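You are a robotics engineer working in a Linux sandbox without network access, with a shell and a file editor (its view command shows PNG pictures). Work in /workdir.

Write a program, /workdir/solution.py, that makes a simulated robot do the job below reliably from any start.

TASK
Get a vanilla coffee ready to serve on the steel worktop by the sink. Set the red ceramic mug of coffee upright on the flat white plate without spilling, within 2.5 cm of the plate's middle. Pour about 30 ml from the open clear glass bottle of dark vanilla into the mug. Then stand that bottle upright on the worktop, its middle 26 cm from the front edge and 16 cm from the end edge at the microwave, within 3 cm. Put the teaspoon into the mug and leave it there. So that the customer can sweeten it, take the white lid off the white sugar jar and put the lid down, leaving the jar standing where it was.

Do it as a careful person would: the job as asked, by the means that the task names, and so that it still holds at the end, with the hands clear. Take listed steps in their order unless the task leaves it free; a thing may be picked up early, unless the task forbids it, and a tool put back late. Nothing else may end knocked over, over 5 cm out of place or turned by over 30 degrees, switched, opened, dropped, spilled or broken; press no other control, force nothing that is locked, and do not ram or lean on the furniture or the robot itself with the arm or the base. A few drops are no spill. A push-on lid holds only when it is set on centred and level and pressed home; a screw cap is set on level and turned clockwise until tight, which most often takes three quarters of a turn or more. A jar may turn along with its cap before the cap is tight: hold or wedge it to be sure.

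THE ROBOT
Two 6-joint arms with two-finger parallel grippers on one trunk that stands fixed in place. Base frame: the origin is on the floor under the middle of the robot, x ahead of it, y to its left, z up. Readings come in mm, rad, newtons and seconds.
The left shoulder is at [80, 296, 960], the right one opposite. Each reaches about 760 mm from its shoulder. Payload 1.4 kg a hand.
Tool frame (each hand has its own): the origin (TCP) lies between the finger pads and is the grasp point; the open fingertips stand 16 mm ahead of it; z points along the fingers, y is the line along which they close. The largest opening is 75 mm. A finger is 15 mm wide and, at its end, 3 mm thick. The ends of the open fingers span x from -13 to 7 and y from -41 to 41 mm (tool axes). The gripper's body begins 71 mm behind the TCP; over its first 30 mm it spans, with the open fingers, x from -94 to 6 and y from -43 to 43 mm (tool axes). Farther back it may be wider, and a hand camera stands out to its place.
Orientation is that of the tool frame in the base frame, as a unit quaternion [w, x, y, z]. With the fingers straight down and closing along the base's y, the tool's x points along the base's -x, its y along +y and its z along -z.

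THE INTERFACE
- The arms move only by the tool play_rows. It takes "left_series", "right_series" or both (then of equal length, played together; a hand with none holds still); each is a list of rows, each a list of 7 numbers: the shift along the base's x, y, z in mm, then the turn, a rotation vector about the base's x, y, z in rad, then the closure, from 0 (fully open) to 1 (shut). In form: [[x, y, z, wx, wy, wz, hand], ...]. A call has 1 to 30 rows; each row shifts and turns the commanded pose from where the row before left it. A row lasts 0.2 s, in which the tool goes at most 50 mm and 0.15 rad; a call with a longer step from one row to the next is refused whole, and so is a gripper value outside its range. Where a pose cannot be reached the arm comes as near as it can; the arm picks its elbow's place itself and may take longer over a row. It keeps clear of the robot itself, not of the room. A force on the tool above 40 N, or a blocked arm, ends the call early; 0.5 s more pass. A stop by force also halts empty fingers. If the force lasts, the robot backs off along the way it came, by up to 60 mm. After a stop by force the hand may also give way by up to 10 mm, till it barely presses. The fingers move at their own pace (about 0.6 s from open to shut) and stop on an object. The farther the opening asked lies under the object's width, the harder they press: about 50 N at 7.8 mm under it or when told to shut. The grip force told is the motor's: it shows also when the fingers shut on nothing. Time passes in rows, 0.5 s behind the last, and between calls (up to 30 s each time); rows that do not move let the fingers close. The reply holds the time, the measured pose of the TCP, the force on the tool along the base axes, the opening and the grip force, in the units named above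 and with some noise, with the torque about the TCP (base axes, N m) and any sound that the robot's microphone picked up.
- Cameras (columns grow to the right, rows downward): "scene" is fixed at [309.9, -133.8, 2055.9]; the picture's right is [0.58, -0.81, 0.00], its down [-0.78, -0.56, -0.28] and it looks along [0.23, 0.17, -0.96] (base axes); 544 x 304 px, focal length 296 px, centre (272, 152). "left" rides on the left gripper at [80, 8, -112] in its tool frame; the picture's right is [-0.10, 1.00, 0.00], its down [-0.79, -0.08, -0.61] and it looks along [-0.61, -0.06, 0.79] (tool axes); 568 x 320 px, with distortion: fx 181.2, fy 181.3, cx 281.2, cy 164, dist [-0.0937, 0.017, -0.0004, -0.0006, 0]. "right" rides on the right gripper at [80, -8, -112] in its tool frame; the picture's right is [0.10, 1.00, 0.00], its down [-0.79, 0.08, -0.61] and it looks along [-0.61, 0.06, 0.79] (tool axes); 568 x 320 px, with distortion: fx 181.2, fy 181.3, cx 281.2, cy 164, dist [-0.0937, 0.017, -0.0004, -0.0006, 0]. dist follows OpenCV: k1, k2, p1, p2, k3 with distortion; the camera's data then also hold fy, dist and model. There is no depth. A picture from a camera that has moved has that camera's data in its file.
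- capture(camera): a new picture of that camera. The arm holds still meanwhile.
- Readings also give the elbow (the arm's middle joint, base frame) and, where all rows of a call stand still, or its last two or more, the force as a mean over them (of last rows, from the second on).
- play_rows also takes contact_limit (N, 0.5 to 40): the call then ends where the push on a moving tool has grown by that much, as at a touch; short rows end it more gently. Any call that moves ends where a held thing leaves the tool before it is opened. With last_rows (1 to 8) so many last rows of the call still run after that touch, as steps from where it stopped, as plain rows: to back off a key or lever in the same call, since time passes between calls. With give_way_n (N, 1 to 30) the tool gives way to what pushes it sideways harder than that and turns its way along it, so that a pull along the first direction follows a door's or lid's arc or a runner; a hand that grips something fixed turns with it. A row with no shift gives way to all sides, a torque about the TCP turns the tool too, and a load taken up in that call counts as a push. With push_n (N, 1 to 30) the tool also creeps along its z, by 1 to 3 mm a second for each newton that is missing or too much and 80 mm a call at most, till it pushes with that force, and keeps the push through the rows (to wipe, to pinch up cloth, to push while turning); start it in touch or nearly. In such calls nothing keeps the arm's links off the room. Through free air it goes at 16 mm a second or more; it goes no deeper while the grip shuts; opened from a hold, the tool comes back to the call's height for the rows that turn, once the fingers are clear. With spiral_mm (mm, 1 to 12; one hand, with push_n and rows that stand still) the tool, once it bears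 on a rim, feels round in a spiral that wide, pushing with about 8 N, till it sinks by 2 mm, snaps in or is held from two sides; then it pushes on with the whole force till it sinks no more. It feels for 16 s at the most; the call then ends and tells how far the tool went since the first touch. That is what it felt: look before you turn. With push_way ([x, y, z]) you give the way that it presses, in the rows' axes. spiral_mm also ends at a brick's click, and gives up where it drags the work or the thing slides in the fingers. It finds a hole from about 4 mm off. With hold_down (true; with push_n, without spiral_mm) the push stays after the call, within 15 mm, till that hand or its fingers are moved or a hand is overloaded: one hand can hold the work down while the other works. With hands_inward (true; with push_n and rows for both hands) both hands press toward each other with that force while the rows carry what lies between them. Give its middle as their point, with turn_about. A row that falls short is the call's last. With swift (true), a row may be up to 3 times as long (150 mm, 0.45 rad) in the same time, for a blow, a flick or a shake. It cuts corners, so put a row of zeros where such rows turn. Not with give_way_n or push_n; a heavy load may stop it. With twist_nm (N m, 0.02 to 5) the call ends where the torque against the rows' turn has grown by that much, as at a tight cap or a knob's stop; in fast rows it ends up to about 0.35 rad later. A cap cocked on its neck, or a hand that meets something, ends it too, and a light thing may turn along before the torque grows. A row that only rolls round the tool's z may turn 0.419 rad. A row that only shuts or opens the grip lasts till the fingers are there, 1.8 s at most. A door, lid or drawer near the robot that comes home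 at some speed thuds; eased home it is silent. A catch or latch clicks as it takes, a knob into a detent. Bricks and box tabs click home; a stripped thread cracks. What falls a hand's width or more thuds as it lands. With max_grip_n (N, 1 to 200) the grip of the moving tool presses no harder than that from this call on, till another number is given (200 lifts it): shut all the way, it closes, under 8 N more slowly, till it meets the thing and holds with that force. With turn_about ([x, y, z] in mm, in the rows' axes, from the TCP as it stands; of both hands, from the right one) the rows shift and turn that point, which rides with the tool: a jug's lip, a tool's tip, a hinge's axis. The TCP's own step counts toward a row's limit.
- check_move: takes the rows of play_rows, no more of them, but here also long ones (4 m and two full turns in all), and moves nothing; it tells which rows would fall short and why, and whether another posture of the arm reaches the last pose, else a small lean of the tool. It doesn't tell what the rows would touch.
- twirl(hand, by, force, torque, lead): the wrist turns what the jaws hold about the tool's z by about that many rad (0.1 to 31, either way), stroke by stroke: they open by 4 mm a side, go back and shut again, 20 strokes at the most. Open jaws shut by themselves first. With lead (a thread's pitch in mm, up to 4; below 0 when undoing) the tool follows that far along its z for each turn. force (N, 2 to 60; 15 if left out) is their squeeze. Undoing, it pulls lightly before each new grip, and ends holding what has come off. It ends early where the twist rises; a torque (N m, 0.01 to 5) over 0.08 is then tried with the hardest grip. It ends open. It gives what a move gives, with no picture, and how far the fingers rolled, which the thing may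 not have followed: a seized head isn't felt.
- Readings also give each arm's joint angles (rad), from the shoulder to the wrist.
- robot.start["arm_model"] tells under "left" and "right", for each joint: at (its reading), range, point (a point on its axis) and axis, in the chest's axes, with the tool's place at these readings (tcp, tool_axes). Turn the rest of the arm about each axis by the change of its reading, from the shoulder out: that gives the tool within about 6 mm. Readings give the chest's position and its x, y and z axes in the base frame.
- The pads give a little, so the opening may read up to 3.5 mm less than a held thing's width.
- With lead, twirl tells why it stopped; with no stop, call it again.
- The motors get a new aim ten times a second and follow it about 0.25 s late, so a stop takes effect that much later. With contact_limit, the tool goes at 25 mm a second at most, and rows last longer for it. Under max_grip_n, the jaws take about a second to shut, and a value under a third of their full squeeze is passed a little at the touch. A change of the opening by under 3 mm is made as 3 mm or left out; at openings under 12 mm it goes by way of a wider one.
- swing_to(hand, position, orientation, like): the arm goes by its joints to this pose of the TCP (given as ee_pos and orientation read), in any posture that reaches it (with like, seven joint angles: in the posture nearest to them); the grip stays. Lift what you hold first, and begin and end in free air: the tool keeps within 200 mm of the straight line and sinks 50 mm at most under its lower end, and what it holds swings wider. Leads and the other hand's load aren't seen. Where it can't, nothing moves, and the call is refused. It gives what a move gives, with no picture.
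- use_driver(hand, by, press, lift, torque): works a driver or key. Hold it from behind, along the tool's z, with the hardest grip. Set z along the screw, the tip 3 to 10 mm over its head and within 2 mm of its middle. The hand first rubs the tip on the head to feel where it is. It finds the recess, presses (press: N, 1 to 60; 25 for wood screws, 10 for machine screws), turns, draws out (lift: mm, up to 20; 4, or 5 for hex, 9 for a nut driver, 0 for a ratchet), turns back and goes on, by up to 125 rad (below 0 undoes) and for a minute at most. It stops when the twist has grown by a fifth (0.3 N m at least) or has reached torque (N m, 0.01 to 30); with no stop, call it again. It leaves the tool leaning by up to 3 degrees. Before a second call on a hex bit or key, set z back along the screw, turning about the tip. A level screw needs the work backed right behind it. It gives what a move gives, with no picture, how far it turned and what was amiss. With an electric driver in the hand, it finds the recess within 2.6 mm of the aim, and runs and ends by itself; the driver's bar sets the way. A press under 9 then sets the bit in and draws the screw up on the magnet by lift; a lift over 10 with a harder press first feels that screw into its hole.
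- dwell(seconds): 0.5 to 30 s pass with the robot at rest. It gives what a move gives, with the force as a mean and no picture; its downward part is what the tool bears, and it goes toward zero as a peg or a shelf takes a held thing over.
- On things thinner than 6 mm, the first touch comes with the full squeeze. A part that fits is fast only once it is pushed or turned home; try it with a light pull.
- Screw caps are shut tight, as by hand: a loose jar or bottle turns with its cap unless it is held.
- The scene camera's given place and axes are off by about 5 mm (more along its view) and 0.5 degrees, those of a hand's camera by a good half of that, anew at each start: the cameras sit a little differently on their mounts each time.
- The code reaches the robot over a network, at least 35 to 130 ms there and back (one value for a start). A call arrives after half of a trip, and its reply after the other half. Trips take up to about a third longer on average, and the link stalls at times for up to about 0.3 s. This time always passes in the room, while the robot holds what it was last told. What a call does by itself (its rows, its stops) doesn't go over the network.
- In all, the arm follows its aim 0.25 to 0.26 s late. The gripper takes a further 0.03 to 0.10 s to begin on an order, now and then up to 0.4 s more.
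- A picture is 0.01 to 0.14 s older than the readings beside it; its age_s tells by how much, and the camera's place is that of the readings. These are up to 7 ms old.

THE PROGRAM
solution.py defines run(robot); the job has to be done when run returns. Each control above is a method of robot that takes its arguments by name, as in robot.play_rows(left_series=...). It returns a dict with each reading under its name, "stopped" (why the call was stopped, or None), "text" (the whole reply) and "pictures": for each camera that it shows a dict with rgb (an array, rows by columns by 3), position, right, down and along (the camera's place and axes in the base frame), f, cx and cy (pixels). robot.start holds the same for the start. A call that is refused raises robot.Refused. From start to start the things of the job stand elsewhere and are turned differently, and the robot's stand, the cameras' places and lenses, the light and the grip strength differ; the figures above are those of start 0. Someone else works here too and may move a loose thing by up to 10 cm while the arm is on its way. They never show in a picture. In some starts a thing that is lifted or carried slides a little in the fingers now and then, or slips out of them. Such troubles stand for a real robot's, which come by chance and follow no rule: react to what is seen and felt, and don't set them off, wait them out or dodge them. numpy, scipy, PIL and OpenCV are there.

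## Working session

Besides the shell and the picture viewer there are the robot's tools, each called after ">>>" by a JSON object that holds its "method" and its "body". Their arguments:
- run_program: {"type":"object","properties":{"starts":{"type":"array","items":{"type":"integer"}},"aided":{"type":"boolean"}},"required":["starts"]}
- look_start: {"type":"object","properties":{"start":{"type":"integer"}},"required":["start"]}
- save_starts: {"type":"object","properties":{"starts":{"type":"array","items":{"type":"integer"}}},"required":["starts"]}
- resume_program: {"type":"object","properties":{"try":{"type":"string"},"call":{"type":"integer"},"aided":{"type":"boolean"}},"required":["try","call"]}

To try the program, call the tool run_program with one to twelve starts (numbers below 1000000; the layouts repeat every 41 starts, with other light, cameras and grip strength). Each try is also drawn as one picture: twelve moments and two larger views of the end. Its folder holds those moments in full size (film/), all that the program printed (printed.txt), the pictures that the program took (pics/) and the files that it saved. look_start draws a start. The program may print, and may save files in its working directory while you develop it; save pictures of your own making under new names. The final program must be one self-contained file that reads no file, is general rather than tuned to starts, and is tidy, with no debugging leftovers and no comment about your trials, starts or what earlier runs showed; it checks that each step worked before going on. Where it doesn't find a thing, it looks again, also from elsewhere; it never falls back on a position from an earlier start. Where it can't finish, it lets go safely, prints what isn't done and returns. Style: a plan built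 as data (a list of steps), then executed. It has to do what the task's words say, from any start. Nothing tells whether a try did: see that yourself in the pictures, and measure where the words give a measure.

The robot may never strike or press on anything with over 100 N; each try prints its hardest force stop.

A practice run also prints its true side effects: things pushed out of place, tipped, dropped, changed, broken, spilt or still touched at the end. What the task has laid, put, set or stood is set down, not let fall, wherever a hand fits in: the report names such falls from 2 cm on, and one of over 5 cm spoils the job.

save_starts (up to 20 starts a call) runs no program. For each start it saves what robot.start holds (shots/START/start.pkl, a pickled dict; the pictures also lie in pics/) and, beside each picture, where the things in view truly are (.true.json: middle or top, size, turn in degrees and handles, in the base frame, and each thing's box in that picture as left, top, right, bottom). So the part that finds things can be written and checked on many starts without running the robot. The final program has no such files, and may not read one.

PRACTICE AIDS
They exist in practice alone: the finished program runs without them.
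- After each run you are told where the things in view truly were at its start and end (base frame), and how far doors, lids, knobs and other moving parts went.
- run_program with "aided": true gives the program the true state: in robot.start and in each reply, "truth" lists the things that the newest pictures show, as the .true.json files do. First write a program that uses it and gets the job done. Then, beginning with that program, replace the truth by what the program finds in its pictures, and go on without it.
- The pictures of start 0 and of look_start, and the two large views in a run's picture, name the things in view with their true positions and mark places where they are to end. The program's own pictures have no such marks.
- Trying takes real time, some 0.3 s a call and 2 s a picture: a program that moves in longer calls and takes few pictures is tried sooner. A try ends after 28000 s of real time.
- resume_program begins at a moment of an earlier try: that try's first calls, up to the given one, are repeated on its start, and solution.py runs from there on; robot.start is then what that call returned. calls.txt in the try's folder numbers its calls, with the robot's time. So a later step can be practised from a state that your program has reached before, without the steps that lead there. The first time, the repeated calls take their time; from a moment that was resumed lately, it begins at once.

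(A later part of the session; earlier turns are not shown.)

>>> {"method": "run_program", "body": {"starts": [12,78,49,45,70,3,19,23]}}

```text
start 12: the program ran to its end; ended at 432 s after 270 calls; force stops 0; side effects: none; picture: runs/021_start12/film.png
truly, at the start (base frame, mm): mug middle [666.0, -299.0, 957.0], turned 90.0 degrees; side plate middle [580.0, -89.0, 920.0], turned 90.0 degrees; vanilla bottle middle [601.0, 145.0, 987.0], turned -30.0 degrees; left back counter worktop top [662.0, 23.0, 910.0], turned -90.0 degrees; teaspoon middle [441.0, -272.0, 917.0], turned -134.0 degrees; sugar jar middle [505.0, 203.0, 978.0], turned -70.0 degrees; brown vanilla cap middle [500.0, 330.0, 918.0], turned 90.0 degrees; white sugar lid middle [505.0, 203.0, 1044.0], turned -70.0 degrees; microwave timer dial middle [530.0, 547.0, 948.0], turned to 0.0 degrees (shut 0.0, open 300.0); back counter cupboard door middle [401.0, 78.0, 515.0], turned to 0.0 degrees (shut 0.0, open 94.0)
truly, at the end (base frame, mm): mug middle [580.0, -81.0, 964.0], turned 105.0 degrees; side plate middle [580.0, -89.0, 920.0], turned 90.0 degrees; vanilla bottle middle [607.0, 238.0, 987.0], turned -6.0 degrees; left back counter worktop top [662.0, 23.0, 910.0], turned -90.0 degrees; teaspoon middle [598.0, -87.0, 985.0], turned -147.0 degrees; sugar jar middle [507.0, 205.0, 978.0], turned -72.0 degrees; brown vanilla cap middle [500.0, 330.0, 918.0], turned 90.0 degrees; microwave power dial middle [530.0, 547.0, 1045.0], turned to 180.0 degrees (shut 0.0, open 180.0); microwave timer dial middle [530.0, 547.0, 948.0], turned to 0.0 degrees (shut 0.0, open 300.0)
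truly, parts that move: microwave timer dial turns from 0 (shut) to 300 (open) degrees: 0 at the start, 0 to 0 on the way, 0 at the end; back counter cupboard door turns from 0 (shut) to 94 (open) degrees: 0 at the start, 0 to 0 on the way, 0 at the end; microwave power dial turns from 0 (shut) to 180 (open) degrees: 180 at the start, 180 to 180 on the way, 180 at the end; washing-up liquid pump slides from 0 (shut) to 14 (open) mm: -0 at the start, -0 to -0 on the way, -0 at the end; tap spout turns from 0 (shut) to 60 (open) degrees: 0 at the start, 0 to 0 on the way, 0 at the end
Trouble (set the mug on the plate): the right arm was stopped: stopped in row 5 (right hand): the held thing left the tool; the commanded pose is now the measured one
Trouble (set the mug on the plate): the right arm was stopped: stopped in row 7 (right hand): the held thing left the tool; the commanded pose is now the measured one
All is done.
calls 271 real 1437 cpu 74

start 78: the program ran to its end; ended at 685 s after 392 calls; force stops 0; side effects: none; picture: runs/021_start78/film.png
truly, at the start (base frame, mm): mug middle [709.0, -411.0, 957.0], turned 90.0 degrees; side plate middle [679.0, -240.0, 920.0], turned 90.0 degrees; vanilla bottle middle [747.0, -34.0, 987.0], turned -76.0 degrees; left back counter worktop top [662.0, -178.0, 910.0], turned -90.0 degrees; teaspoon middle [562.0, -418.0, 917.0], turned -43.0 degrees; sugar jar middle [504.0, -140.0, 978.0], turned -88.0 degrees; microwave timer dial middle [530.0, 346.0, 948.0], turned to 0.0 degrees (shut 0.0, open 300.0); brown vanilla cap middle [500.0, 130.0, 918.0], turned 90.0 degrees; white sugar lid middle [504.0, -140.0, 1044.0], turned -88.0 degrees; microwave door middle [558.0, 576.0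, 992.0], turned to 0.0 degrees (shut 0.0, open 100.0); back counter cupboard door middle [401.0, -122.0, 515.0], turned to 0.0 degrees (shut 0.0, open 94.0)
truly, at the end (base frame, mm): mug middle [684.0, -232.0, 964.0], turned 108.0 degrees; side plate middle [679.0, -240.0, 920.0], turned 90.0 degrees; vanilla bottle middle [610.0, 44.0, 987.0], turned -60.0 degrees; left back counter worktop top [662.0, -178.0, 910.0], turned -90.0 degrees; teaspoon middle [705.0, -248.0, 983.0], turned 179.0 degrees; sugar jar middle [519.0, -143.0, 978.0], turned -85.0 degrees; microwave power dial middle [530.0, 346.0, 1045.0], turned to 180.0 degrees (shut 0.0, open 180.0); microwave timer dial middle [530.0, 346.0, 948.0], turned to 0.0 degrees (shut 0.0, open 300.0); white sugar lid middle [519.0, -143.0, 1044.0], turned -85.0 degrees; brown vanilla cap middle [500.0, 130.0, 918.0], turned 90.0 degrees; microwave door middle [558.0, 576.0, 992.0], turned to 0.0 degrees (shut 0.0, open 100.0)
truly, parts that move: microwave timer dial turns from 0 (shut) to 300 (open) degrees: 0 at the start, 0 to 0 on the way, 0 at the end; microwave door turns from 0 (shut) to 100 (open) degrees: 0 at the start, 0 to 0 on the way, 0 at the end; back counter cupboard door turns from 0 (shut) to 94 (open) degrees: 0 at the start, 0 to 0 on the way, 0 at the end; microwave power dial turns from 0 (shut) to 180 (open) degrees: 180 at the start, 180 to 180 on the way, 180 at the end; washing-up liquid pump slides from 0 (shut) to 14 (open) mm: -0 at the start, -0 to -0 on the way, -0 at the end; tap spout turns from 0 (shut) to 60 (open) degrees: 0 at the start, 0 to 0 on the way, 0 at the end
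e right hand is held back
Trouble (find the things): the right hand is held back
Trouble (find the things): the right hand is held back
Trouble (find the things): the right hand is held back
Trouble (find the things): the right hand is held back
Trouble (find the things): the right hand is held back
Trouble (take the lid off the sugar jar): the right hand is held back
Trouble (look at the outcome): the right hand is held back
Trouble (take the lid off the sugar jar): the right hand is held back
Trouble (look at the outcome): the right hand is held back
Trouble (take the lid off the sugar jar): the right hand is held back
Trouble (look at the outcome): the right hand is held back
Trouble (take the lid off the sugar jar): the right hand is held back
Trouble (look at the outcome): the right hand is held back
Trouble (take the lid off the sugar jar): the right hand is held back
Trouble (look at the outcome): the right hand is held back
Trouble (take the lid off the sugar jar): the right hand is held back
Trouble (look at the outcome): the right hand is held back
Trouble (take the lid off the sugar jar): the right hand is held back
Trouble (look at the outcome): the right hand is held back
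Trouble (take the lid off the sugar jar): the right hand is held back
Trouble (look at the outcome): the right hand is held back
Trouble (put the lid down): the right hand is held back
Trouble (look at the outcome): the right hand is held back
Trouble (put the lid down): the right hand is held back
Trouble (look at the outcome): the right hand is held back
Trouble (put the lid down): the right hand is held back
Trouble (look at the outcome): the right hand is held back
Trouble (put the lid down): the right hand is held back
Trouble (look at the outcome): the right hand is held back
Trouble (put the lid down): the right hand is held back
Trouble (look at the outcome): the right hand is held back
Trouble (put the lid down): the right hand is held back
Trouble (look at the outcome): the right hand is held back
Trouble (put the lid down): the right hand is held back
Trouble (look at the outcome): the right hand is held back
Trouble (put the lid down): the right hand is held back
Trouble (look at the outcome): the right hand is held back
Trouble (put the lid down): the right hand is held back
Trouble (look at the outcome): the right hand is held back
Trouble (let go): the right hand is held back
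Not done: take the lid off the sugar jar; put the lid down
calls 393 real 2093 cpu 91

start 49: the program ran to its end; ended at 437 s after 273 calls; force stops 0; side effects: none; picture: runs/021_start49/film.png
truly, at the start (base frame, mm): mug middle [546.0, -114.0, 957.0], turned 90.0 degrees; side plate middle [705.0, 56.0, 920.0], turned -90.0 degrees; vanilla bottle middle [666.0, 362.0, 987.0], turned -24.0 degrees; left back counter worktop top [762.0, 223.0, 910.0], turned -90.0 degrees; teaspoon middle [487.0, 71.0, 917.0], turned -86.0 degrees; sugar jar middle [564.0, 294.0, 978.0], turned 65.0 degrees; white sugar lid middle [564.0, 294.0, 1044.0], turned 65.0 degrees; brown vanilla cap middle [600.0, 530.0, 918.0], turned 90.0 degrees; back counter cupboard door middle [501.0, 278.0, 515.0], turned to 0.0 degrees (shut 0.0, open 94.0)
truly, at the end (base frame, mm): mug middle [705.0, 61.0, 964.0], turned 63.0 degrees; side plate middle [705.0, 56.0, 920.0], turned -91.0 degrees; vanilla bottle middle [714.0, 437.0, 987.0], turned 31.0 degrees; left back counter worktop top [762.0, 223.0, 910.0], turned -90.0 degrees; teaspoon middle [718.0, 38.0, 987.0], turned 167.0 degrees; sugar jar middle [570.0, 293.0, 978.0], turned 77.0 degrees
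truly, parts that move: back counter cupboard door turns from 0 (shut) to 94 (open) degrees: 0 at the start, 0 to 0 on the way, 0 at the end; washing-up liquid pump slides from 0 (shut) to 14 (open) mm: -0 at the start, -0 to -0 on the way, -0 at the end; microwave power dial turns from 0 (shut) to 180 (open) degrees: 180 at the start, 180 to 180 on the way, 180 at the end; microwave timer dial turns from 0 (shut) to 300 (open) degrees: 0 at the start, 0 to 0 on the way, 0 at the end; tap spout turns from 0 (shut) to 60 (open) degrees: 0 at the start, 0 to 0 on the way, 0 at the end
Trouble (take the lid off the sugar jar): something has been moved
All is done.
calls 274 real 1439 cpu 60

start 45: the program ran to its end; ended at 376 s after 231 calls; force stops 0; side effects: none; picture: runs/021_start45/film.png
truly, at the start (base frame, mm): mug middle [566.0, -180.0, 957.0], turned 90.0 degrees; side plate middle [680.0, 16.0, 920.0], turned 90.0 degrees; vanilla bottle middle [765.0, 177.0, 987.0], turned 63.0 degrees; left back counter worktop top [762.0, 123.0, 910.0], turned -90.0 degrees; teaspoon middle [534.0, -10.0, 917.0], turned -87.0 degrees; sugar jar middle [577.0, 259.0, 978.0], turned 117.0 degrees; brown vanilla cap middle [600.0, 430.0, 918.0], turned 90.0 degrees; white sugar lid middle [577.0, 259.0, 1044.0], turned 117.0 degrees; back counter cupboard door middle [501.0, 178.0, 515.0], turned to 0.0 degrees (shut 0.0, open 94.0); microwave timer dial middle [630.0, 647.0, 948.0], turned to 0.0 degrees (shut 0.0, open 300.0); microwave power dial middle [630.0, 647.0, 1045.0], turned to 180.0 degrees (shut 0.0, open 180.0)
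truly, at the end (base frame, mm): mug middle [673.0, 26.0, 964.0], turned 64.0 degrees; side plate middle [680.0, 16.0, 920.0], turned 90.0 degrees; vanilla bottle middle [701.0, 340.0, 987.0], turned 51.0 degrees; left back counter worktop top [762.0, 123.0, 910.0], turned -90.0 degrees; teaspoon middle [680.0, -7.0, 987.0], turned 156.0 degrees; sugar jar middle [576.0, 252.0, 978.0], turned 117.0 degrees
truly, parts that move: back counter cupboard door turns from 0 (shut) to 94 (open) degrees: 0 at the start, 0 to 0 on the way, 0 at the end; microwave timer dial turns from 0 (shut) to 300 (open) degrees: 0 at the start, 0 to 0 on the way, 0 at the end; microwave power dial turns from 0 (shut) to 180 (open) degrees: 180 at the start, 180 to 180 on the way, 180 at the end; washing-up liquid pump slides from 0 (shut) to 14 (open) mm: -0 at the start, -0 to -0 on the way, -0 at the end
All is done.
calls 232 real 1277 cpu 52

start 70: the program ran to its end; ended at 1153 s after 602 calls; force stops 1, the hardest at 40 N; side effects: none; picture: runs/021_start70/film.png
truly, at the start (base frame, mm): mug middle [533.0, -275.0, 957.0], turned 90.0 degrees; side plate middle [698.0, -47.0, 920.0], turned 88.0 degrees; vanilla bottle middle [662.0, 146.0, 987.0], turned -17.0 degrees; left back counter worktop top [662.0, 23.0, 910.0], turned -90.0 degrees; teaspoon middle [490.0, -66.0, 917.0], turned 43.0 degrees; sugar jar middle [491.0, 88.0, 978.0], turned -41.0 degrees; brown vanilla cap middle [500.0, 330.0, 918.0], turned 90.0 degrees; white sugar lid middle [491.0, 88.0, 1044.0], turned -41.0 degrees; microwave timer dial middle [530.0, 547.0, 948.0], turned to 0.0 degrees (shut 0.0, open 300.0); back counter cupboard door middle [401.0, 78.0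, 515.0], turned to 0.0 degrees (shut 0.0, open 94.0)
truly, at the end (base frame, mm): mug middle [685.0, -39.0, 964.0], turned 73.0 degrees; side plate middle [698.0, -47.0, 920.0], turned 88.0 degrees; vanilla bottle middle [611.0, 235.0, 987.0], turned 27.0 degrees; left back counter worktop top [662.0, 23.0, 910.0], turned -90.0 degrees; teaspoon middle [701.0, -50.0, 988.0], turned -160.0 degrees; sugar jar middle [492.0, 89.0, 978.0], turned -32.0 degrees; white sugar lid middle [450.0, 189.0, 925.0], turned 29.0 degrees; brown vanilla cap middle [500.0, 330.0, 918.0], turned 90.0 degrees; microwave power dial middle [530.0, 547.0, 1045.0], turned to 180.0 degrees (shut 0.0, open 180.0); microwave timer dial middle [530.0, 547.0, 948.0], turned to 0.0 degrees (shut 0.0, open 300.0)
truly, parts that move: microwave timer dial turns from 0 (shut) to 300 (open) degrees: 0 at the start, 0 to 0 on the way, 0 at the end; back counter cupboard door turns from 0 (shut) to 94 (open) degrees: 0 at the start, 0 to 0 on the way, 0 at the end; microwave power dial turns from 0 (shut) to 180 (open) degrees: 180 at the start, 180 to 180 on the way, 180 at the end; washing-up liquid pump slides from 0 (shut) to 14 (open) mm: -0 at the start, -0 to -0 on the way, -0 at the end
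Trouble (set the mug on the plate): the mug has slid in the fingers
Trouble (put the teaspoon into the mug): the fingers have missed the spoon
Trouble (take the lid off the sugar jar): something has been moved
Trouble (take the lid off the sugar jar): the right arm was stopped: stopped in row 4 (right hand): the arm was blocked; the commanded pose is now the measured one
Trouble (look at the outcome): the left arm was stopped: stopped in row 4 (left hand): the force on the tool passed its limit at 40 N (the readings are from after the stop); the commanded pose is now the measured one
Trouble (find the things): not found: lid
Trouble (find the things): not found: lid
Trouble (find the things): not found: lid
Trouble (find the things): not found: lid
Trouble (find the things): not found: lid
Trouble (find the things): not found: lid
Trouble (find the things): not found: lid
Trouble (find the things): not found: lid
Trouble (set the mug on the plate): no hand can take the mug
Trouble (set the mug on the plate): no hand can take the mug
Trouble (set the mug on the plate): no hand can take the mug
Trouble (set the mug on the plate): no hand can take the mug
Trouble (set the mug on the plate): no hand can take the mug
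Trouble (set the mug on the plate): no hand can take the mug
Trouble (set the mug on the plate): no hand can take the mug
Not done: set the mug on the plate
calls 603 real 2956 cpu 355

start 3: the program ran to its end; ended at 624 s after 391 calls; force stops 0; side effects: none; picture: runs/021_start3/film.png
truly, at the start (base frame, mm): mug middle [562.0, -299.0, 957.0], turned 90.0 degrees; side plate middle [657.0, -40.0, 920.0], turned 90.0 degrees; vanilla bottle middle [778.0, 281.0, 987.0], turned -95.0 degrees; left back counter worktop top [662.0, 23.0, 910.0], turned -90.0 degrees; teaspoon middle [393.0, -164.0, 917.0], turned -53.0 degrees; sugar jar middle [597.0, 152.0, 978.0], turned -42.0 degrees; brown vanilla cap middle [500.0, 330.0, 918.0], turned 90.0 degrees; white sugar lid middle [597.0, 152.0, 1044.0], turned -42.0 degrees; microwave timer dial middle [530.0, 547.0, 948.0], turned to 0.0 degrees (shut 0.0, open 300.0); microwave power dial middle [530.0, 547.0, 1045.0], turned to 180.0 degrees (shut 0.0, open 180.0); back counter cupboard door middle [401.0, 78.0, 515.0], turned to 0.0 degrees (shut 0.0, open 94.0)
truly, at the end (base frame, mm): mug middle [665.0, -28.0, 964.0], turned 98.0 degrees; side plate middle [657.0, -40.0, 920.0], turned 90.0 degrees; vanilla bottle middle [612.0, 248.0, 987.0], turned -111.0 degrees; left back counter worktop top [662.0, 23.0, 910.0], turned -90.0 degrees; teaspoon middle [691.0, -38.0, 989.0], turned -162.0 degrees; sugar jar middle [602.0, 154.0, 978.0], turned -37.0 degrees; white sugar lid middle [431.0, 221.0, 925.0], turned 91.0 degrees; brown vanilla cap middle [500.0, 330.0, 918.0], turned 90.0 degrees; microwave power dial middle [530.0, 547.0, 1045.0], turned to 180.0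 degrees (shut 0.0, open 180.0); microwave timer dial middle [530.0, 547.0, 948.0], turned to 0.0 degrees (shut 0.0, open 300.0)
truly, parts that move: microwave timer dial turns from 0 (shut) to 300 (open) degrees: 0 at the start, 0 to 0 on the way, 0 at the end; microwave power dial turns from 0 (shut) to 180 (open) degrees: 180 at the start, 180 to 180 on the way, 180 at the end; back counter cupboard door turns from 0 (shut) to 94 (open) degrees: 0 at the start, 0 to 0 on the way, 0 at the end; washing-up liquid pump slides from 0 (shut) to 14 (open) mm: -0 at the start, -0 to -0 on the way, -0 at the end; tap spout turns from 0 (shut) to 60 (open) degrees: 0 at the start, 0 to 0 on the way, 0 at the end; microwave door turns from 0 (shut) to 100 (open) degrees: 0 at the start, 0 to 0 on the way, 0 at the end
All is done.
calls 392 real 2156 cpu 77

start 19: the program ran to its end; ended at 428 s after 260 calls; force stops 0; side effects: none; picture: runs/021_start19/film.png
truly, at the start (base frame, mm): mug middle [596.0, -321.0, 957.0], turned 90.0 degrees; side plate middle [617.0, -90.0, 920.0], turned 90.0 degrees; vanilla bottle middle [703.0, 220.0, 987.0], turned -108.0 degrees; left back counter worktop top [612.0, -27.0, 910.0], turned -90.0 degrees; teaspoon middle [398.0, -165.0, 917.0], turned -20.0 degrees; sugar jar middle [450.0, 190.0, 978.0], turned -19.0 degrees; white sugar lid middle [450.0, 190.0, 1044.0], turned -19.0 degrees; brown vanilla cap middle [450.0, 280.0, 918.0], turned 90.0 degrees; microwave power dial middle [480.0, 497.0, 1045.0], turned to 180.0 degrees (shut 0.0, open 180.0); microwave timer dial middle [480.0, 497.0, 948.0], turned to 0.0 degrees (shut 0.0, open 300.0)
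truly, at the end (base frame, mm): mug middle [620.0, -81.0, 964.0], turned 118.0 degrees; side plate middle [617.0, -90.0, 920.0], turned 90.0 degrees; vanilla bottle middle [562.0, 177.0, 987.0], turned -169.0 degrees; left back counter worktop top [612.0, -27.0, 910.0], turned -90.0 degrees; teaspoon middle [648.0, -98.0, 986.0], turned -162.0 degrees; sugar jar middle [451.0, 191.0, 978.0], turned -19.0 degrees; microwave power dial middle [480.0, 497.0, 1045.0], turned to 180.0 degrees (shut 0.0, open 180.0); brown vanilla cap middle [450.0, 280.0, 918.0], turned 90.0 degrees; microwave timer dial middle [480.0, 497.0, 948.0], turned to 0.0 degrees (shut 0.0, open 300.0); white sugar lid middle [392.0, 72.0, 925.0], turned 11.0 degrees
truly, parts that move: microwave power dial turns from 0 (shut) to 180 (open) degrees: 180 at the start, 180 to 180 on the way, 180 at the end; microwave timer dial turns from 0 (shut) to 300 (open) degrees: 0 at the start, 0 to 0 on the way, 0 at the end; washing-up liquid pump slides from 0 (shut) to 14 (open) mm: -0 at the start, -0 to -0 on the way, -0 at the end; tap spout turns from 0 (shut) to 60 (open) degrees: 0 at the start, 0 to 0 on the way, 0 at the end; microwave door turns from 0 (shut) to 100 (open) degrees: 0 at the start, 0 to 0 on the way, 0 at the end
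All is done.
calls 261 real 1402 cpu 68

start 23: the program ran to its end; ended at 357 s after 218 calls; force stops 0; side effects: none; picture: runs/021_start23/film.png
truly, at the start (base frame, mm): mug middle [681.0, -395.0, 957.0], turned 90.0 degrees; side plate middle [561.0, -190.0, 920.0], turned 90.0 degrees; vanilla bottle middle [683.0, 29.0, 987.0], turned 158.0 degrees; left back counter worktop top [612.0, -128.0, 910.0], turned -90.0 degrees; teaspoon middle [342.0, -157.0, 917.0], turned 107.0 degrees; sugar jar middle [466.0, -2.0, 978.0], turned 176.0 degrees; brown vanilla cap middle [450.0, 180.0, 918.0], turned 90.0 degrees; white sugar lid middle [466.0, -2.0, 1044.0], turned 176.0 degrees; microwave door middle [508.0, 626.0, 992.0], turned to 0.0 degrees (shut 0.0, open 100.0)
truly, at the end (base frame, mm): mug middle [560.0, -180.0, 964.0], turned 122.0 degrees; side plate middle [561.0, -190.0, 920.0], turned 90.0 degrees; vanilla bottle middle [561.0, 90.0, 987.0], turned 104.0 degrees; left back counter worktop top [612.0, -128.0, 910.0], turned -90.0 degrees; teaspoon middle [589.0, -182.0, 988.0], turned -169.0 degrees; sugar jar middle [466.0, 7.0, 978.0], turned 175.0 degrees; microwave power dial middle [480.0, 396.0, 1045.0], turned to 180.0 degrees (shut 0.0, open 180.0); microwave timer dial middle [480.0, 396.0, 948.0], turned to 0.0 degrees (shut 0.0, open 300.0); white sugar lid middle [391.0, 128.0, 925.0], turned -42.0 degrees; brown vanilla cap middle [450.0, 180.0, 918.0], turned 90.0 degrees
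truly, parts that move: microwave door turns from 0 (shut) to 100 (open) degrees: 0 at the start, 0 to 0 on the way, 0 at the end; microwave power dial turns from 0 (shut) to 180 (open) degrees: 180 at the start, 180 to 180 on the way, 180 at the end; microwave timer dial turns from 0 (shut) to 300 (open) degrees: 0 at the start, 0 to 0 on the way, 0 at the end; washing-up liquid pump slides from 0 (shut) to 14 (open) mm: -0 at the start, -0 to -0 on the way, -0 at the end; tap spout turns from 0 (shut) to 60 (open) degrees: 0 at the start, 0 to 0 on the way, 0 at the end
Trouble (pour 30 ml of vanilla into the mug): the right hand is held back
All is done.
calls 219 real 1180 cpu 56
```

```bash
cd /workdir; wc -l src/*; grep -c . /tmp/o100.txt /tmp/o201.txt /tmp/o302.txt; grep FAIL /tmp/o100.txt /tmp/o201.txt /tmp/o302.txt; ls runs 2>/dev/null | tail -20; ls
```

```text
  189 src/a_geo.py
  175 src/b_arm.py
  392 src/c_see.py
  317 src/d_world.py
  482 src/e_plan.py
  423 src/f_job.py
   48 src/z_dev.py
 2026 total
/tmp/o100.txt:41
/tmp/o201.txt:41
/tmp/o302.txt:41
/tmp/o100.txt: 8 [spoon[534.  81.]]mugL25:17 mugL25:17 mugL25:3 botL17:8 FAIL put the teas: no hand can take the spoon | 81 755 18s
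/tmp/o201.txt:18 [mug[ 671. -104.]][mug[ 742. -103.]]FAIL set the mug : no hand can take the mug | 2 23 7s
/tmp/o302.txt: 4 [plate[680. -61.]][jar[530. 250.]][spoon[557.   8.]]mugR25:18 botL10:6 FAIL put the teas: no hand can take the spoon | 47 397 9s
/tmp/o302.txt: 8 [bottle[593. 389.]][mug[601. -87.]][spoon[546.  27.]]mugR35:22 mugR35:20 mugL25:1 botL22:10 FAIL put the teas: no hand can take the spoon | 79 701 16s
/tmp/o302.txt:30 [plate[ 527. -117.]][bottle[698. -23.]][bottle[639.   1.]]mugR35:23 FAIL pour 30 ml o: no hand can take the bottle | 18 131 23s
019_start124
019_start132
019_start86
019_start92
020_start12
020_start157
020_start33
020_start49
020_start5
020_start66
020_start72
020_start78
021_start12
021_start19
021_start23
021_start3
021_start45
021_start49
021_start70
021_start78
build.sh
crop.py
dbg.py
dbg2.py
dbg3.py
dbg4.py
dv.py
e1.py
e2.py
e3.py
ed.py
ev.py
fit1.py
fit2.py
fit3.py
geo.py
k_.py
kin.py
lay.py
loc.py
mont.py
off.py
offall.sh
old
ov.py
pics
pv.py
rl.py
runs
shots
showlog.py
sl.py
solution.py
src
src_ctx7_begin
start0
t0.py
t1.py
t10.py
t11.py
t12.py
t13.py
t14.py
t15.py
t16.py
t17.py
t18.py
t19.py
t2.py
t20.py
t21.py
t22.py
t23.py
t24.py
t25.py
t26.py
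t27.py
t28.py
t29.py
t2b.py
t3.py
t30.py
t31.py
t4.py
t5.py
t6.py
t7.py
t8.py
t9.py
tr.py
util.py
v
vp.py
walls.pkl
x1.py
x2.py
```

```bash
cd /workdir; cat src/a_geo.py src/b_arm.py
```

```text
"""Gets a vanilla coffee ready to serve: mug on the plate, vanilla, spoon, sugar jar opened.

Lengths are in mm and angles in degrees. A pose is a 4 x 4 matrix in the base frame, and
most functions take whole arrays of poses. A ball is a row (x, y, z, radius).
"""
from collections import Counter, namedtuple
from dataclasses import dataclass, replace
from functools import cache, partial
from itertools import accumulate, product

import cv2
import numpy as np
from numpy.linalg import inv, norm
from scipy import ndimage
from scipy.sparse import csr_array
from scipy.sparse.csgraph import dijkstra
from scipy.spatial.distance import cdist
from scipy.spatial.transform import Rotation


class Trouble(Exception):
    """Something did not go as planned; the step may be tried again."""


# ---------------------------------------------------------------- geometry

def sin(angle):
    return np.sin(np.radians(angle))


def cos(angle):
    return np.cos(np.radians(angle))


def bearing(x, y):
    return np.degrees(np.arctan2(y, x))


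def wrap(angle):
    return (angle + 180) % 360 - 180


def columns(*values):
    return np.stack(np.broadcast_arrays(*values), -1).astype(float)


def combos(*ranges):
    """Every combination of the ranges' values, as one flat array per range."""
    return [values.ravel() for values in np.meshgrid(*ranges, indexing="ij")]


def turn(axis, angle):
    """Poses that turn about x, y or z (axis 0, 1 or 2)."""
    pose = np.tile(np.eye(4), np.shape(angle) + (1, 1))
    i, j = (axis + 1) % 3, (axis + 2) % 3
    pose[..., i, i] = pose[..., j, j] = cos(angle)
    pose[..., j, i] = sin(angle)
    pose[..., i, j] = -sin(angle)
    return pose


def shift(x=0, y=0, z=0):
    offset = columns(x, y, z)
    pose = np.tile(np.eye(4), offset.shape[:-1] + (1, 1))
    pose[..., :3, 3] = offset
    return pose


def twist(vector):
    """The pose that turns by a rotation vector."""
    pose = np.eye(4)
    pose[:3, :3] = Rotation.from_rotvec(np.array(vector, float), degrees=True).as_matrix()
    return pose


def rotation_between(first, second):
    """The rotation vectors, about the base's axes, that lead from first to second."""
    change = second[..., :3, :3] @ first[..., :3, :3].swapaxes(-1, -2)
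    return Rotation.from_matrix(change).as_rotvec(degrees=True)


def origin(pose):
    return pose[..., :3, 3]


def apart(first, second):
    """The level distance between poses."""
    return norm((origin(first) - origin(second))[..., :2], axis=-1)


def heading(tool):
    """Which way a hand with level jaws faces."""
    return bearing(tool[..., 1, 1], -tool[..., 0, 1])


def placed(pose, points):
    """Points or balls that are given in a pose's frame, in the base frame."""
    moved = points[..., :3] @ pose[..., :3, :3].swapaxes(-1, -2) + pose[..., None, :3, 3]
    rest = np.broadcast_to(points[..., 3:], moved.shape[:-1] + (points.shape[-1] - 3,))
    return np.concatenate([moved, rest], -1)


def straight(first, second, count=9):
    """Poses evenly along the straight way from one pose to another."""
    spin, step = rotation_between(first, second), origin(second) - origin(first)
    shares = np.linspace(0, 1, count)
    poses = np.array([twist(share * spin) @ first for share in shares])
    poses[:, :3, 3] = origin(first) + shares[:, None] * step
    return poses


def aimed(yaw, pitch, roll=0):
    """Tool orientations: pitch 0 is level, 90 is down; at roll 0 the camera hangs below."""
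    return turn(2, yaw) @ turn(1, pitch) @ turn(0, roll) @ turn(1, 90)


# ---------------------------------------------------------------- the arms' build

SIDES = {"left": 1, "right": -1}
LOWEST = np.array([-147.8, -88.0, 2.0, -88.0, -88.0, -118.0])
HIGHEST = np.array([147.8, 118.0, 175.0, 88.0, 88.0, 118.0])
LINKS = (shift(), shift(20), shift(z=264) @ turn(1, -90), shift(245, 0, 60), shift(74), shift())
FLANGE = turn(1, 90) @ shift(44, 0, 166.3)
JOINT_AXES = (2, 1, 1, 1, 2, 0)
WIDEST = 75.0
NO_BALLS = np.zeros((0, 4))


def arm_base(side):
    return np.array([60.0, 300.0 * SIDES[side], 960.0])


def joint_frames(side, joints):
    """The poses of the six joints and of the tool."""
    frames = [shift(*arm_base(side))]
    for index, (link, axis) in enumerate(zip(LINKS, JOINT_AXES)):
        frames.append(frames[-1] @ link @ turn(axis, joints[..., index]))
    return frames[1:] + [frames[-1] @ FLANGE]


def tool_pose(side, joints):
    return joint_frames(side, joints)[-1]


def solve_joints(side, pose, offsets=0):
    """The joints for tool poses, and how far they lie inside their limits (below 0: no way)."""
    wrist = pose @ inv(FLANGE)
    x, y, z = np.moveaxis(origin(wrist) - arm_base(side), -1, 0)
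    swing = bearing(x, y)
    rest = turn(2, -swing) @ wrist
    pitch = bearing(rest[..., 0, 0], -rest[..., 2, 0])
    yaw = np.degrees(np.arcsin(np.clip(rest[..., 1, 0], -1, 1)))
    roll = bearing(rest[..., 1, 1], -rest[..., 1, 2])
    out, up = np.hypot(x, y) - 20 - 74 * cos(pitch), z + 74 * sin(pitch)
    upper, fore, span = 264, np.hypot(245, 60), np.hypot(out, up)
    bend = np.clip((upper ** 2 + span ** 2 - fore ** 2) / (2 * upper * span), -1, 1)
    shoulder = bearing(up, out) - np.degrees(np.arccos(bend))
    slope = bearing(out - upper * sin(shoulder), upper * cos(shoulder) - up) + bearing(245, 60)
    joints = columns(swing, shoulder, slope - shoulder + 90, pitch - slope, yaw, roll)
    room = np.minimum(joints - offsets - LOWEST, HIGHEST - joints + offsets).min(-1)
    return joints, np.minimum(room, upper + fore - span)


def finger_balls(opening):
    outline = [(5, 14, 3), (-4, 14, 3), (4, 0, 6), (-17, 0, 6), (2, -18, 10), (-15, -18, 10),
               (-33, -18, 10), (-1, -36, 16), (-25, -36, 16), (-48, -36, 16), (-70, -50, 14),
               (-89, -57, 14), (-5, -57, 24), (-38, -57, 24), (-10, -82, 30), (-48, -82, 30)]
    return np.array([(x, sign * (opening + thick) / 2, z, thick / 2 + 1)
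                     for sign in (-1, 1) for x, z, thick in outline])


def palm_balls(side):
    """The gripper's body, motor and camera, in the tool frame."""
    plate = [(x, y, -80, 13) for x in (-84, -57, -30, -4) for y in (-33, 0, 33)]
    motor = [(-44, 0, -110, 30), (-44, 0, -140, 32), (-44, 0, -166, 36), (-85, 0, -95, 15)]
    camera = [(86, 8 * SIDES[side], -124, 16), (50, 0, -126, 8), (20, 0, -126, 8)]
    return np.array(plate + motor + camera, float)


def arm_balls(side, joints, opening, extra=NO_BALLS):
    """Balls that fill the fingers, the palm, the links and whatever else rides on the tool."""
    frames = joint_frames(side, joints)
    upper = np.array([(0, 0, z, 40.0) for z in (90, 150, 210, 264)])
    fore = np.array([(x, 0, 55, 38.0) for x in (0, 50, 100, 150, 200, 245)])
    return np.concatenate([
        placed(frames[6], np.vstack([finger_balls(opening), palm_balls(side)])),
        placed(frames[1], upper), placed(frames[2], fore),
        placed(frames[3], np.array([(30, 0, 10, 38.0), (70, 0, 45, 38.0), (70, 0, 85, 40.0)])),
        placed(frames[6], extra)], -2)


# ---------------------------------------------------------------- moving an arm

STIFFNESS = np.radians([80, 80, 80, 10, 10, 10]) * 1000    # N mm per degree at each joint
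FRICTION = np.array([0.2, 0.72, 0.43, 0.32, 0.25, 0.2])    # by so much a moving joint lags
STRIDE, SWEEP = 42.0, 7.0                                  # the longest shift and turn of a row


class Arm:
    """One arm. Its joints are soft, stick and read a little wrong; its moves allow for that."""

    def __init__(self, robot, side, readings):
        self.robot, self.side, self.readings = robot, side, readings
        self.offsets = np.zeros(6)      # the constant part of true joints minus read joints
        self.trim = np.zeros(6)         # by how much the joints come to rest off their aim
        self.command = self.read        # the joints last commanded
        self.lead = np.zeros(6)         # the part of that command which overcomes friction
        self.target = self.joints       # the true joints last wanted
        self.gap = self.opening         # the opening wanted by the end of the next move
        self.last_gap = self.gap
        self.grasp = None               # set for as long as the fingers are around a thing
        self.held = None                # that thing's name, once they are shut on it
        self.pull = 0.0                 # the upward force on it, in N
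        self.mount = inv(tool_pose(side, self.read)) @ camera_pose(readings["pictures"][side])

    @property
    def read(self):
        angles, sign = np.degrees(self.readings[self.side + "_joint angles"]), SIDES[self.side]
        return np.array([-sign * angles[0], angles[1], angles[3], angles[4],
                         sign * (angles[5] - 90), -sign * angles[6]])

    @property
    def opening(self):
        return self.readings[self.side + "_opening"]

    @property
    def joints(self):
        return self.read + self.misreading(self.read)

    @property
    def pose(self):
        return tool_pose(self.side, self.joints)

    @property
    def wanted(self):
        return tool_pose(self.side, self.target)

    @property
    def held_pose(self):
        return self.pose @ inv(self.grasp.tool)

    @property
    def load(self):
        return load_balls(self.held, self.grasp.tool) if self.held else NO_BALLS

    def balls(self):
        return arm_balls(self.side, self.joints, self.opening, self.load)

    def feels_thing(self):
        """Whether the shut fingers stand as far apart as the grasp wants."""
        return self.gap == 0 and self.grasp.width[0] < self.opening < self.grasp.width[1]

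    def misreading(self, joints):
        """True joints minus read joints: the offsets, and the shoulder's bend under the arm's weight."""
        lever = apart(tool_pose(self.side, joints) @ shift(-44, 0, -110), shift(*arm_base(self.side)))
        return self.offsets + columns(0, 0.0029 * (lever - 320), 0, 0, 0, 0)

    def give(self, joints):
        """By how much the joints have to be overdriven for the pull."""
        if not self.pull:
            return 0
        *frames, tool = joint_frames(self.side, joints)
        middle = origin(tool @ inv(self.grasp.tool) @ shift(z=self.grasp.tool[2, 3]))
        return self.pull * columns(*(np.cross(frame[..., :3, axis], middle - origin(frame))[..., 2]
                                     for frame, axis in zip(frames, JOINT_AXES))) / STIFFNESS

    def play(self, commands):
        """Plays one row to each of the joint commands."""
        poses = tool_pose(self.side, np.vstack([self.command, commands]))
        gaps = np.where(np.arange(len(commands))[::-1] < 3, self.gap, self.last_gap)
        rows = np.column_stack([np.diff(origin(poses), axis=0),
                                np.radians(rotation_between(poses[:-1], poses[1:])),
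                                np.clip(1 - gaps / WIDEST, 0, 1)])
        reply = self.robot.play_rows(**{self.side + "_series": rows.tolist()})
        self.readings.update(reply)
        self.command, self.last_gap = commands[-1], self.gap
        if reply["stopped"]:
            self.command, self.lead, self.target = self.read, np.zeros(6), self.joints
            if "left the tool" in reply["stopped"]:
                self.gap = self.last_gap = max(self.opening, 1)
            raise Trouble(f"the {self.side} arm was stopped: {reply['stopped']}")

    def follow(self, joints, pace=1.0):
        """Moves smoothly through true joints."""
        joints = np.clip(np.atleast_2d(joints), LOWEST + self.offsets, HIGHEST + self.offsets)
        aims = np.vstack([self.command - self.lead,
                          joints - self.misreading(joints) + self.trim + self.give(joints)])
        aims = resampled(aims, np.arange(len(aims)), np.arange(0, len(joints) + 0.01, 0.1))
        leads = list(accumulate(np.diff(aims, axis=0), initial=self.lead,
                                func=lambda lead, step: np.clip(lead + 5 * step, -FRICTION, FRICTION)))
        commands = np.clip(aims + leads, LOWEST, HIGHEST)
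        self.target, self.lead = joints[-1], leads[-1]
        clock = np.append(0, np.cumsum(np.maximum(effort(self.side, commands), effort(self.side, aims) / pace)))
        calls = int(np.ceil(clock[-1] / 26))
        span = clock[-1] / calls
        rows = np.arange(np.ceil(span) + 2)
        ticks = np.cumsum(np.minimum(np.minimum(rows + 1, rows[::-1] + 1), 3))
        for call in range(calls):
            self.play(resampled(commands, clock, span * (call + ticks / ticks[-1])))

    def slide(self, poses, pace):
        """Moves through tool poses, or as near to them as the arm gets."""
        joints, room = solve_joints(self.side, poses, self.offsets)
        if room.min() < -12:
            raise Trouble(f"the {self.side} arm cannot reach")
        self.follow(joints, pace)

    def shift_to(self, pose, pace):
        self.slide(straight(self.wanted, pose, 6), pace)

    def settle(self, within):
        """Makes up for what the joints still trail; the hand must be free to move."""
        for _ in range(3):
            miss = norm(origin(self.wanted) - origin(self.pose))
            if miss > 45:
                raise Trouble(f"the {self.side} hand is held back")
            near = max(miss, norm(rotation_between(self.wanted, self.pose))) < within
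            self.trim = np.clip(self.trim + (0.5 if near else 0.9) * (self.target - self.joints), -4, 4)
            if near:
                return
            self.follow(self.target, 0.5)

    def bear(self, pull):
        """Changes the pull on the held thing without moving it."""
        self.pull = pull
        self.follow(self.target, 0.4)

    def touch_down(self, pose):
        """Lowers the hand to a pose, and farther for as long as it meets nothing."""
        self.shift_to(pose, 0.2)
        self.pull = 0.0
        for depth in range(10, 60, 10):
            self.shift_to(shift(z=-depth) @ pose, 0.25)
            if self.pose[2, 3] > self.wanted[2, 3] + 6:
                return
        raise Trouble(f"the {self.side} hand found nothing under it")

    def relax(self):
        """Stops pressing on whatever the hand touches."""
        self.pull, self.trim = 0.0, np.zeros(6)
        self.follow(self.joints, 0.5)

    def grip(self, gap):
        self.gap = gap
        self.play(np.array([self.command] * 2))


def effort(side, joints):
    """How many rows at full speed each step from one set of joints to the next takes."""
    poses = tool_pose(side, joints)
    return np.max([norm(np.diff(origin(poses), axis=0), axis=1) / STRIDE,
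                   norm(rotation_between(poses[:-1], poses[1:]), axis=1) / SWEEP,
                   np.abs(np.diff(joints, axis=0)).max(1) / (1.5 * SWEEP)], axis=0) + 1e-6


def resampled(values, clock, times):
    return np.column_stack([np.interp(times, clock, column) for column in values.T])


def camera_pose(picture):
    pose = shift(*picture["position"])
    left, _, right = np.linalg.svd(columns(picture["right"], picture["down"], picture["along"]))
    pose[:3, :3] = left @ right
    return pose
```

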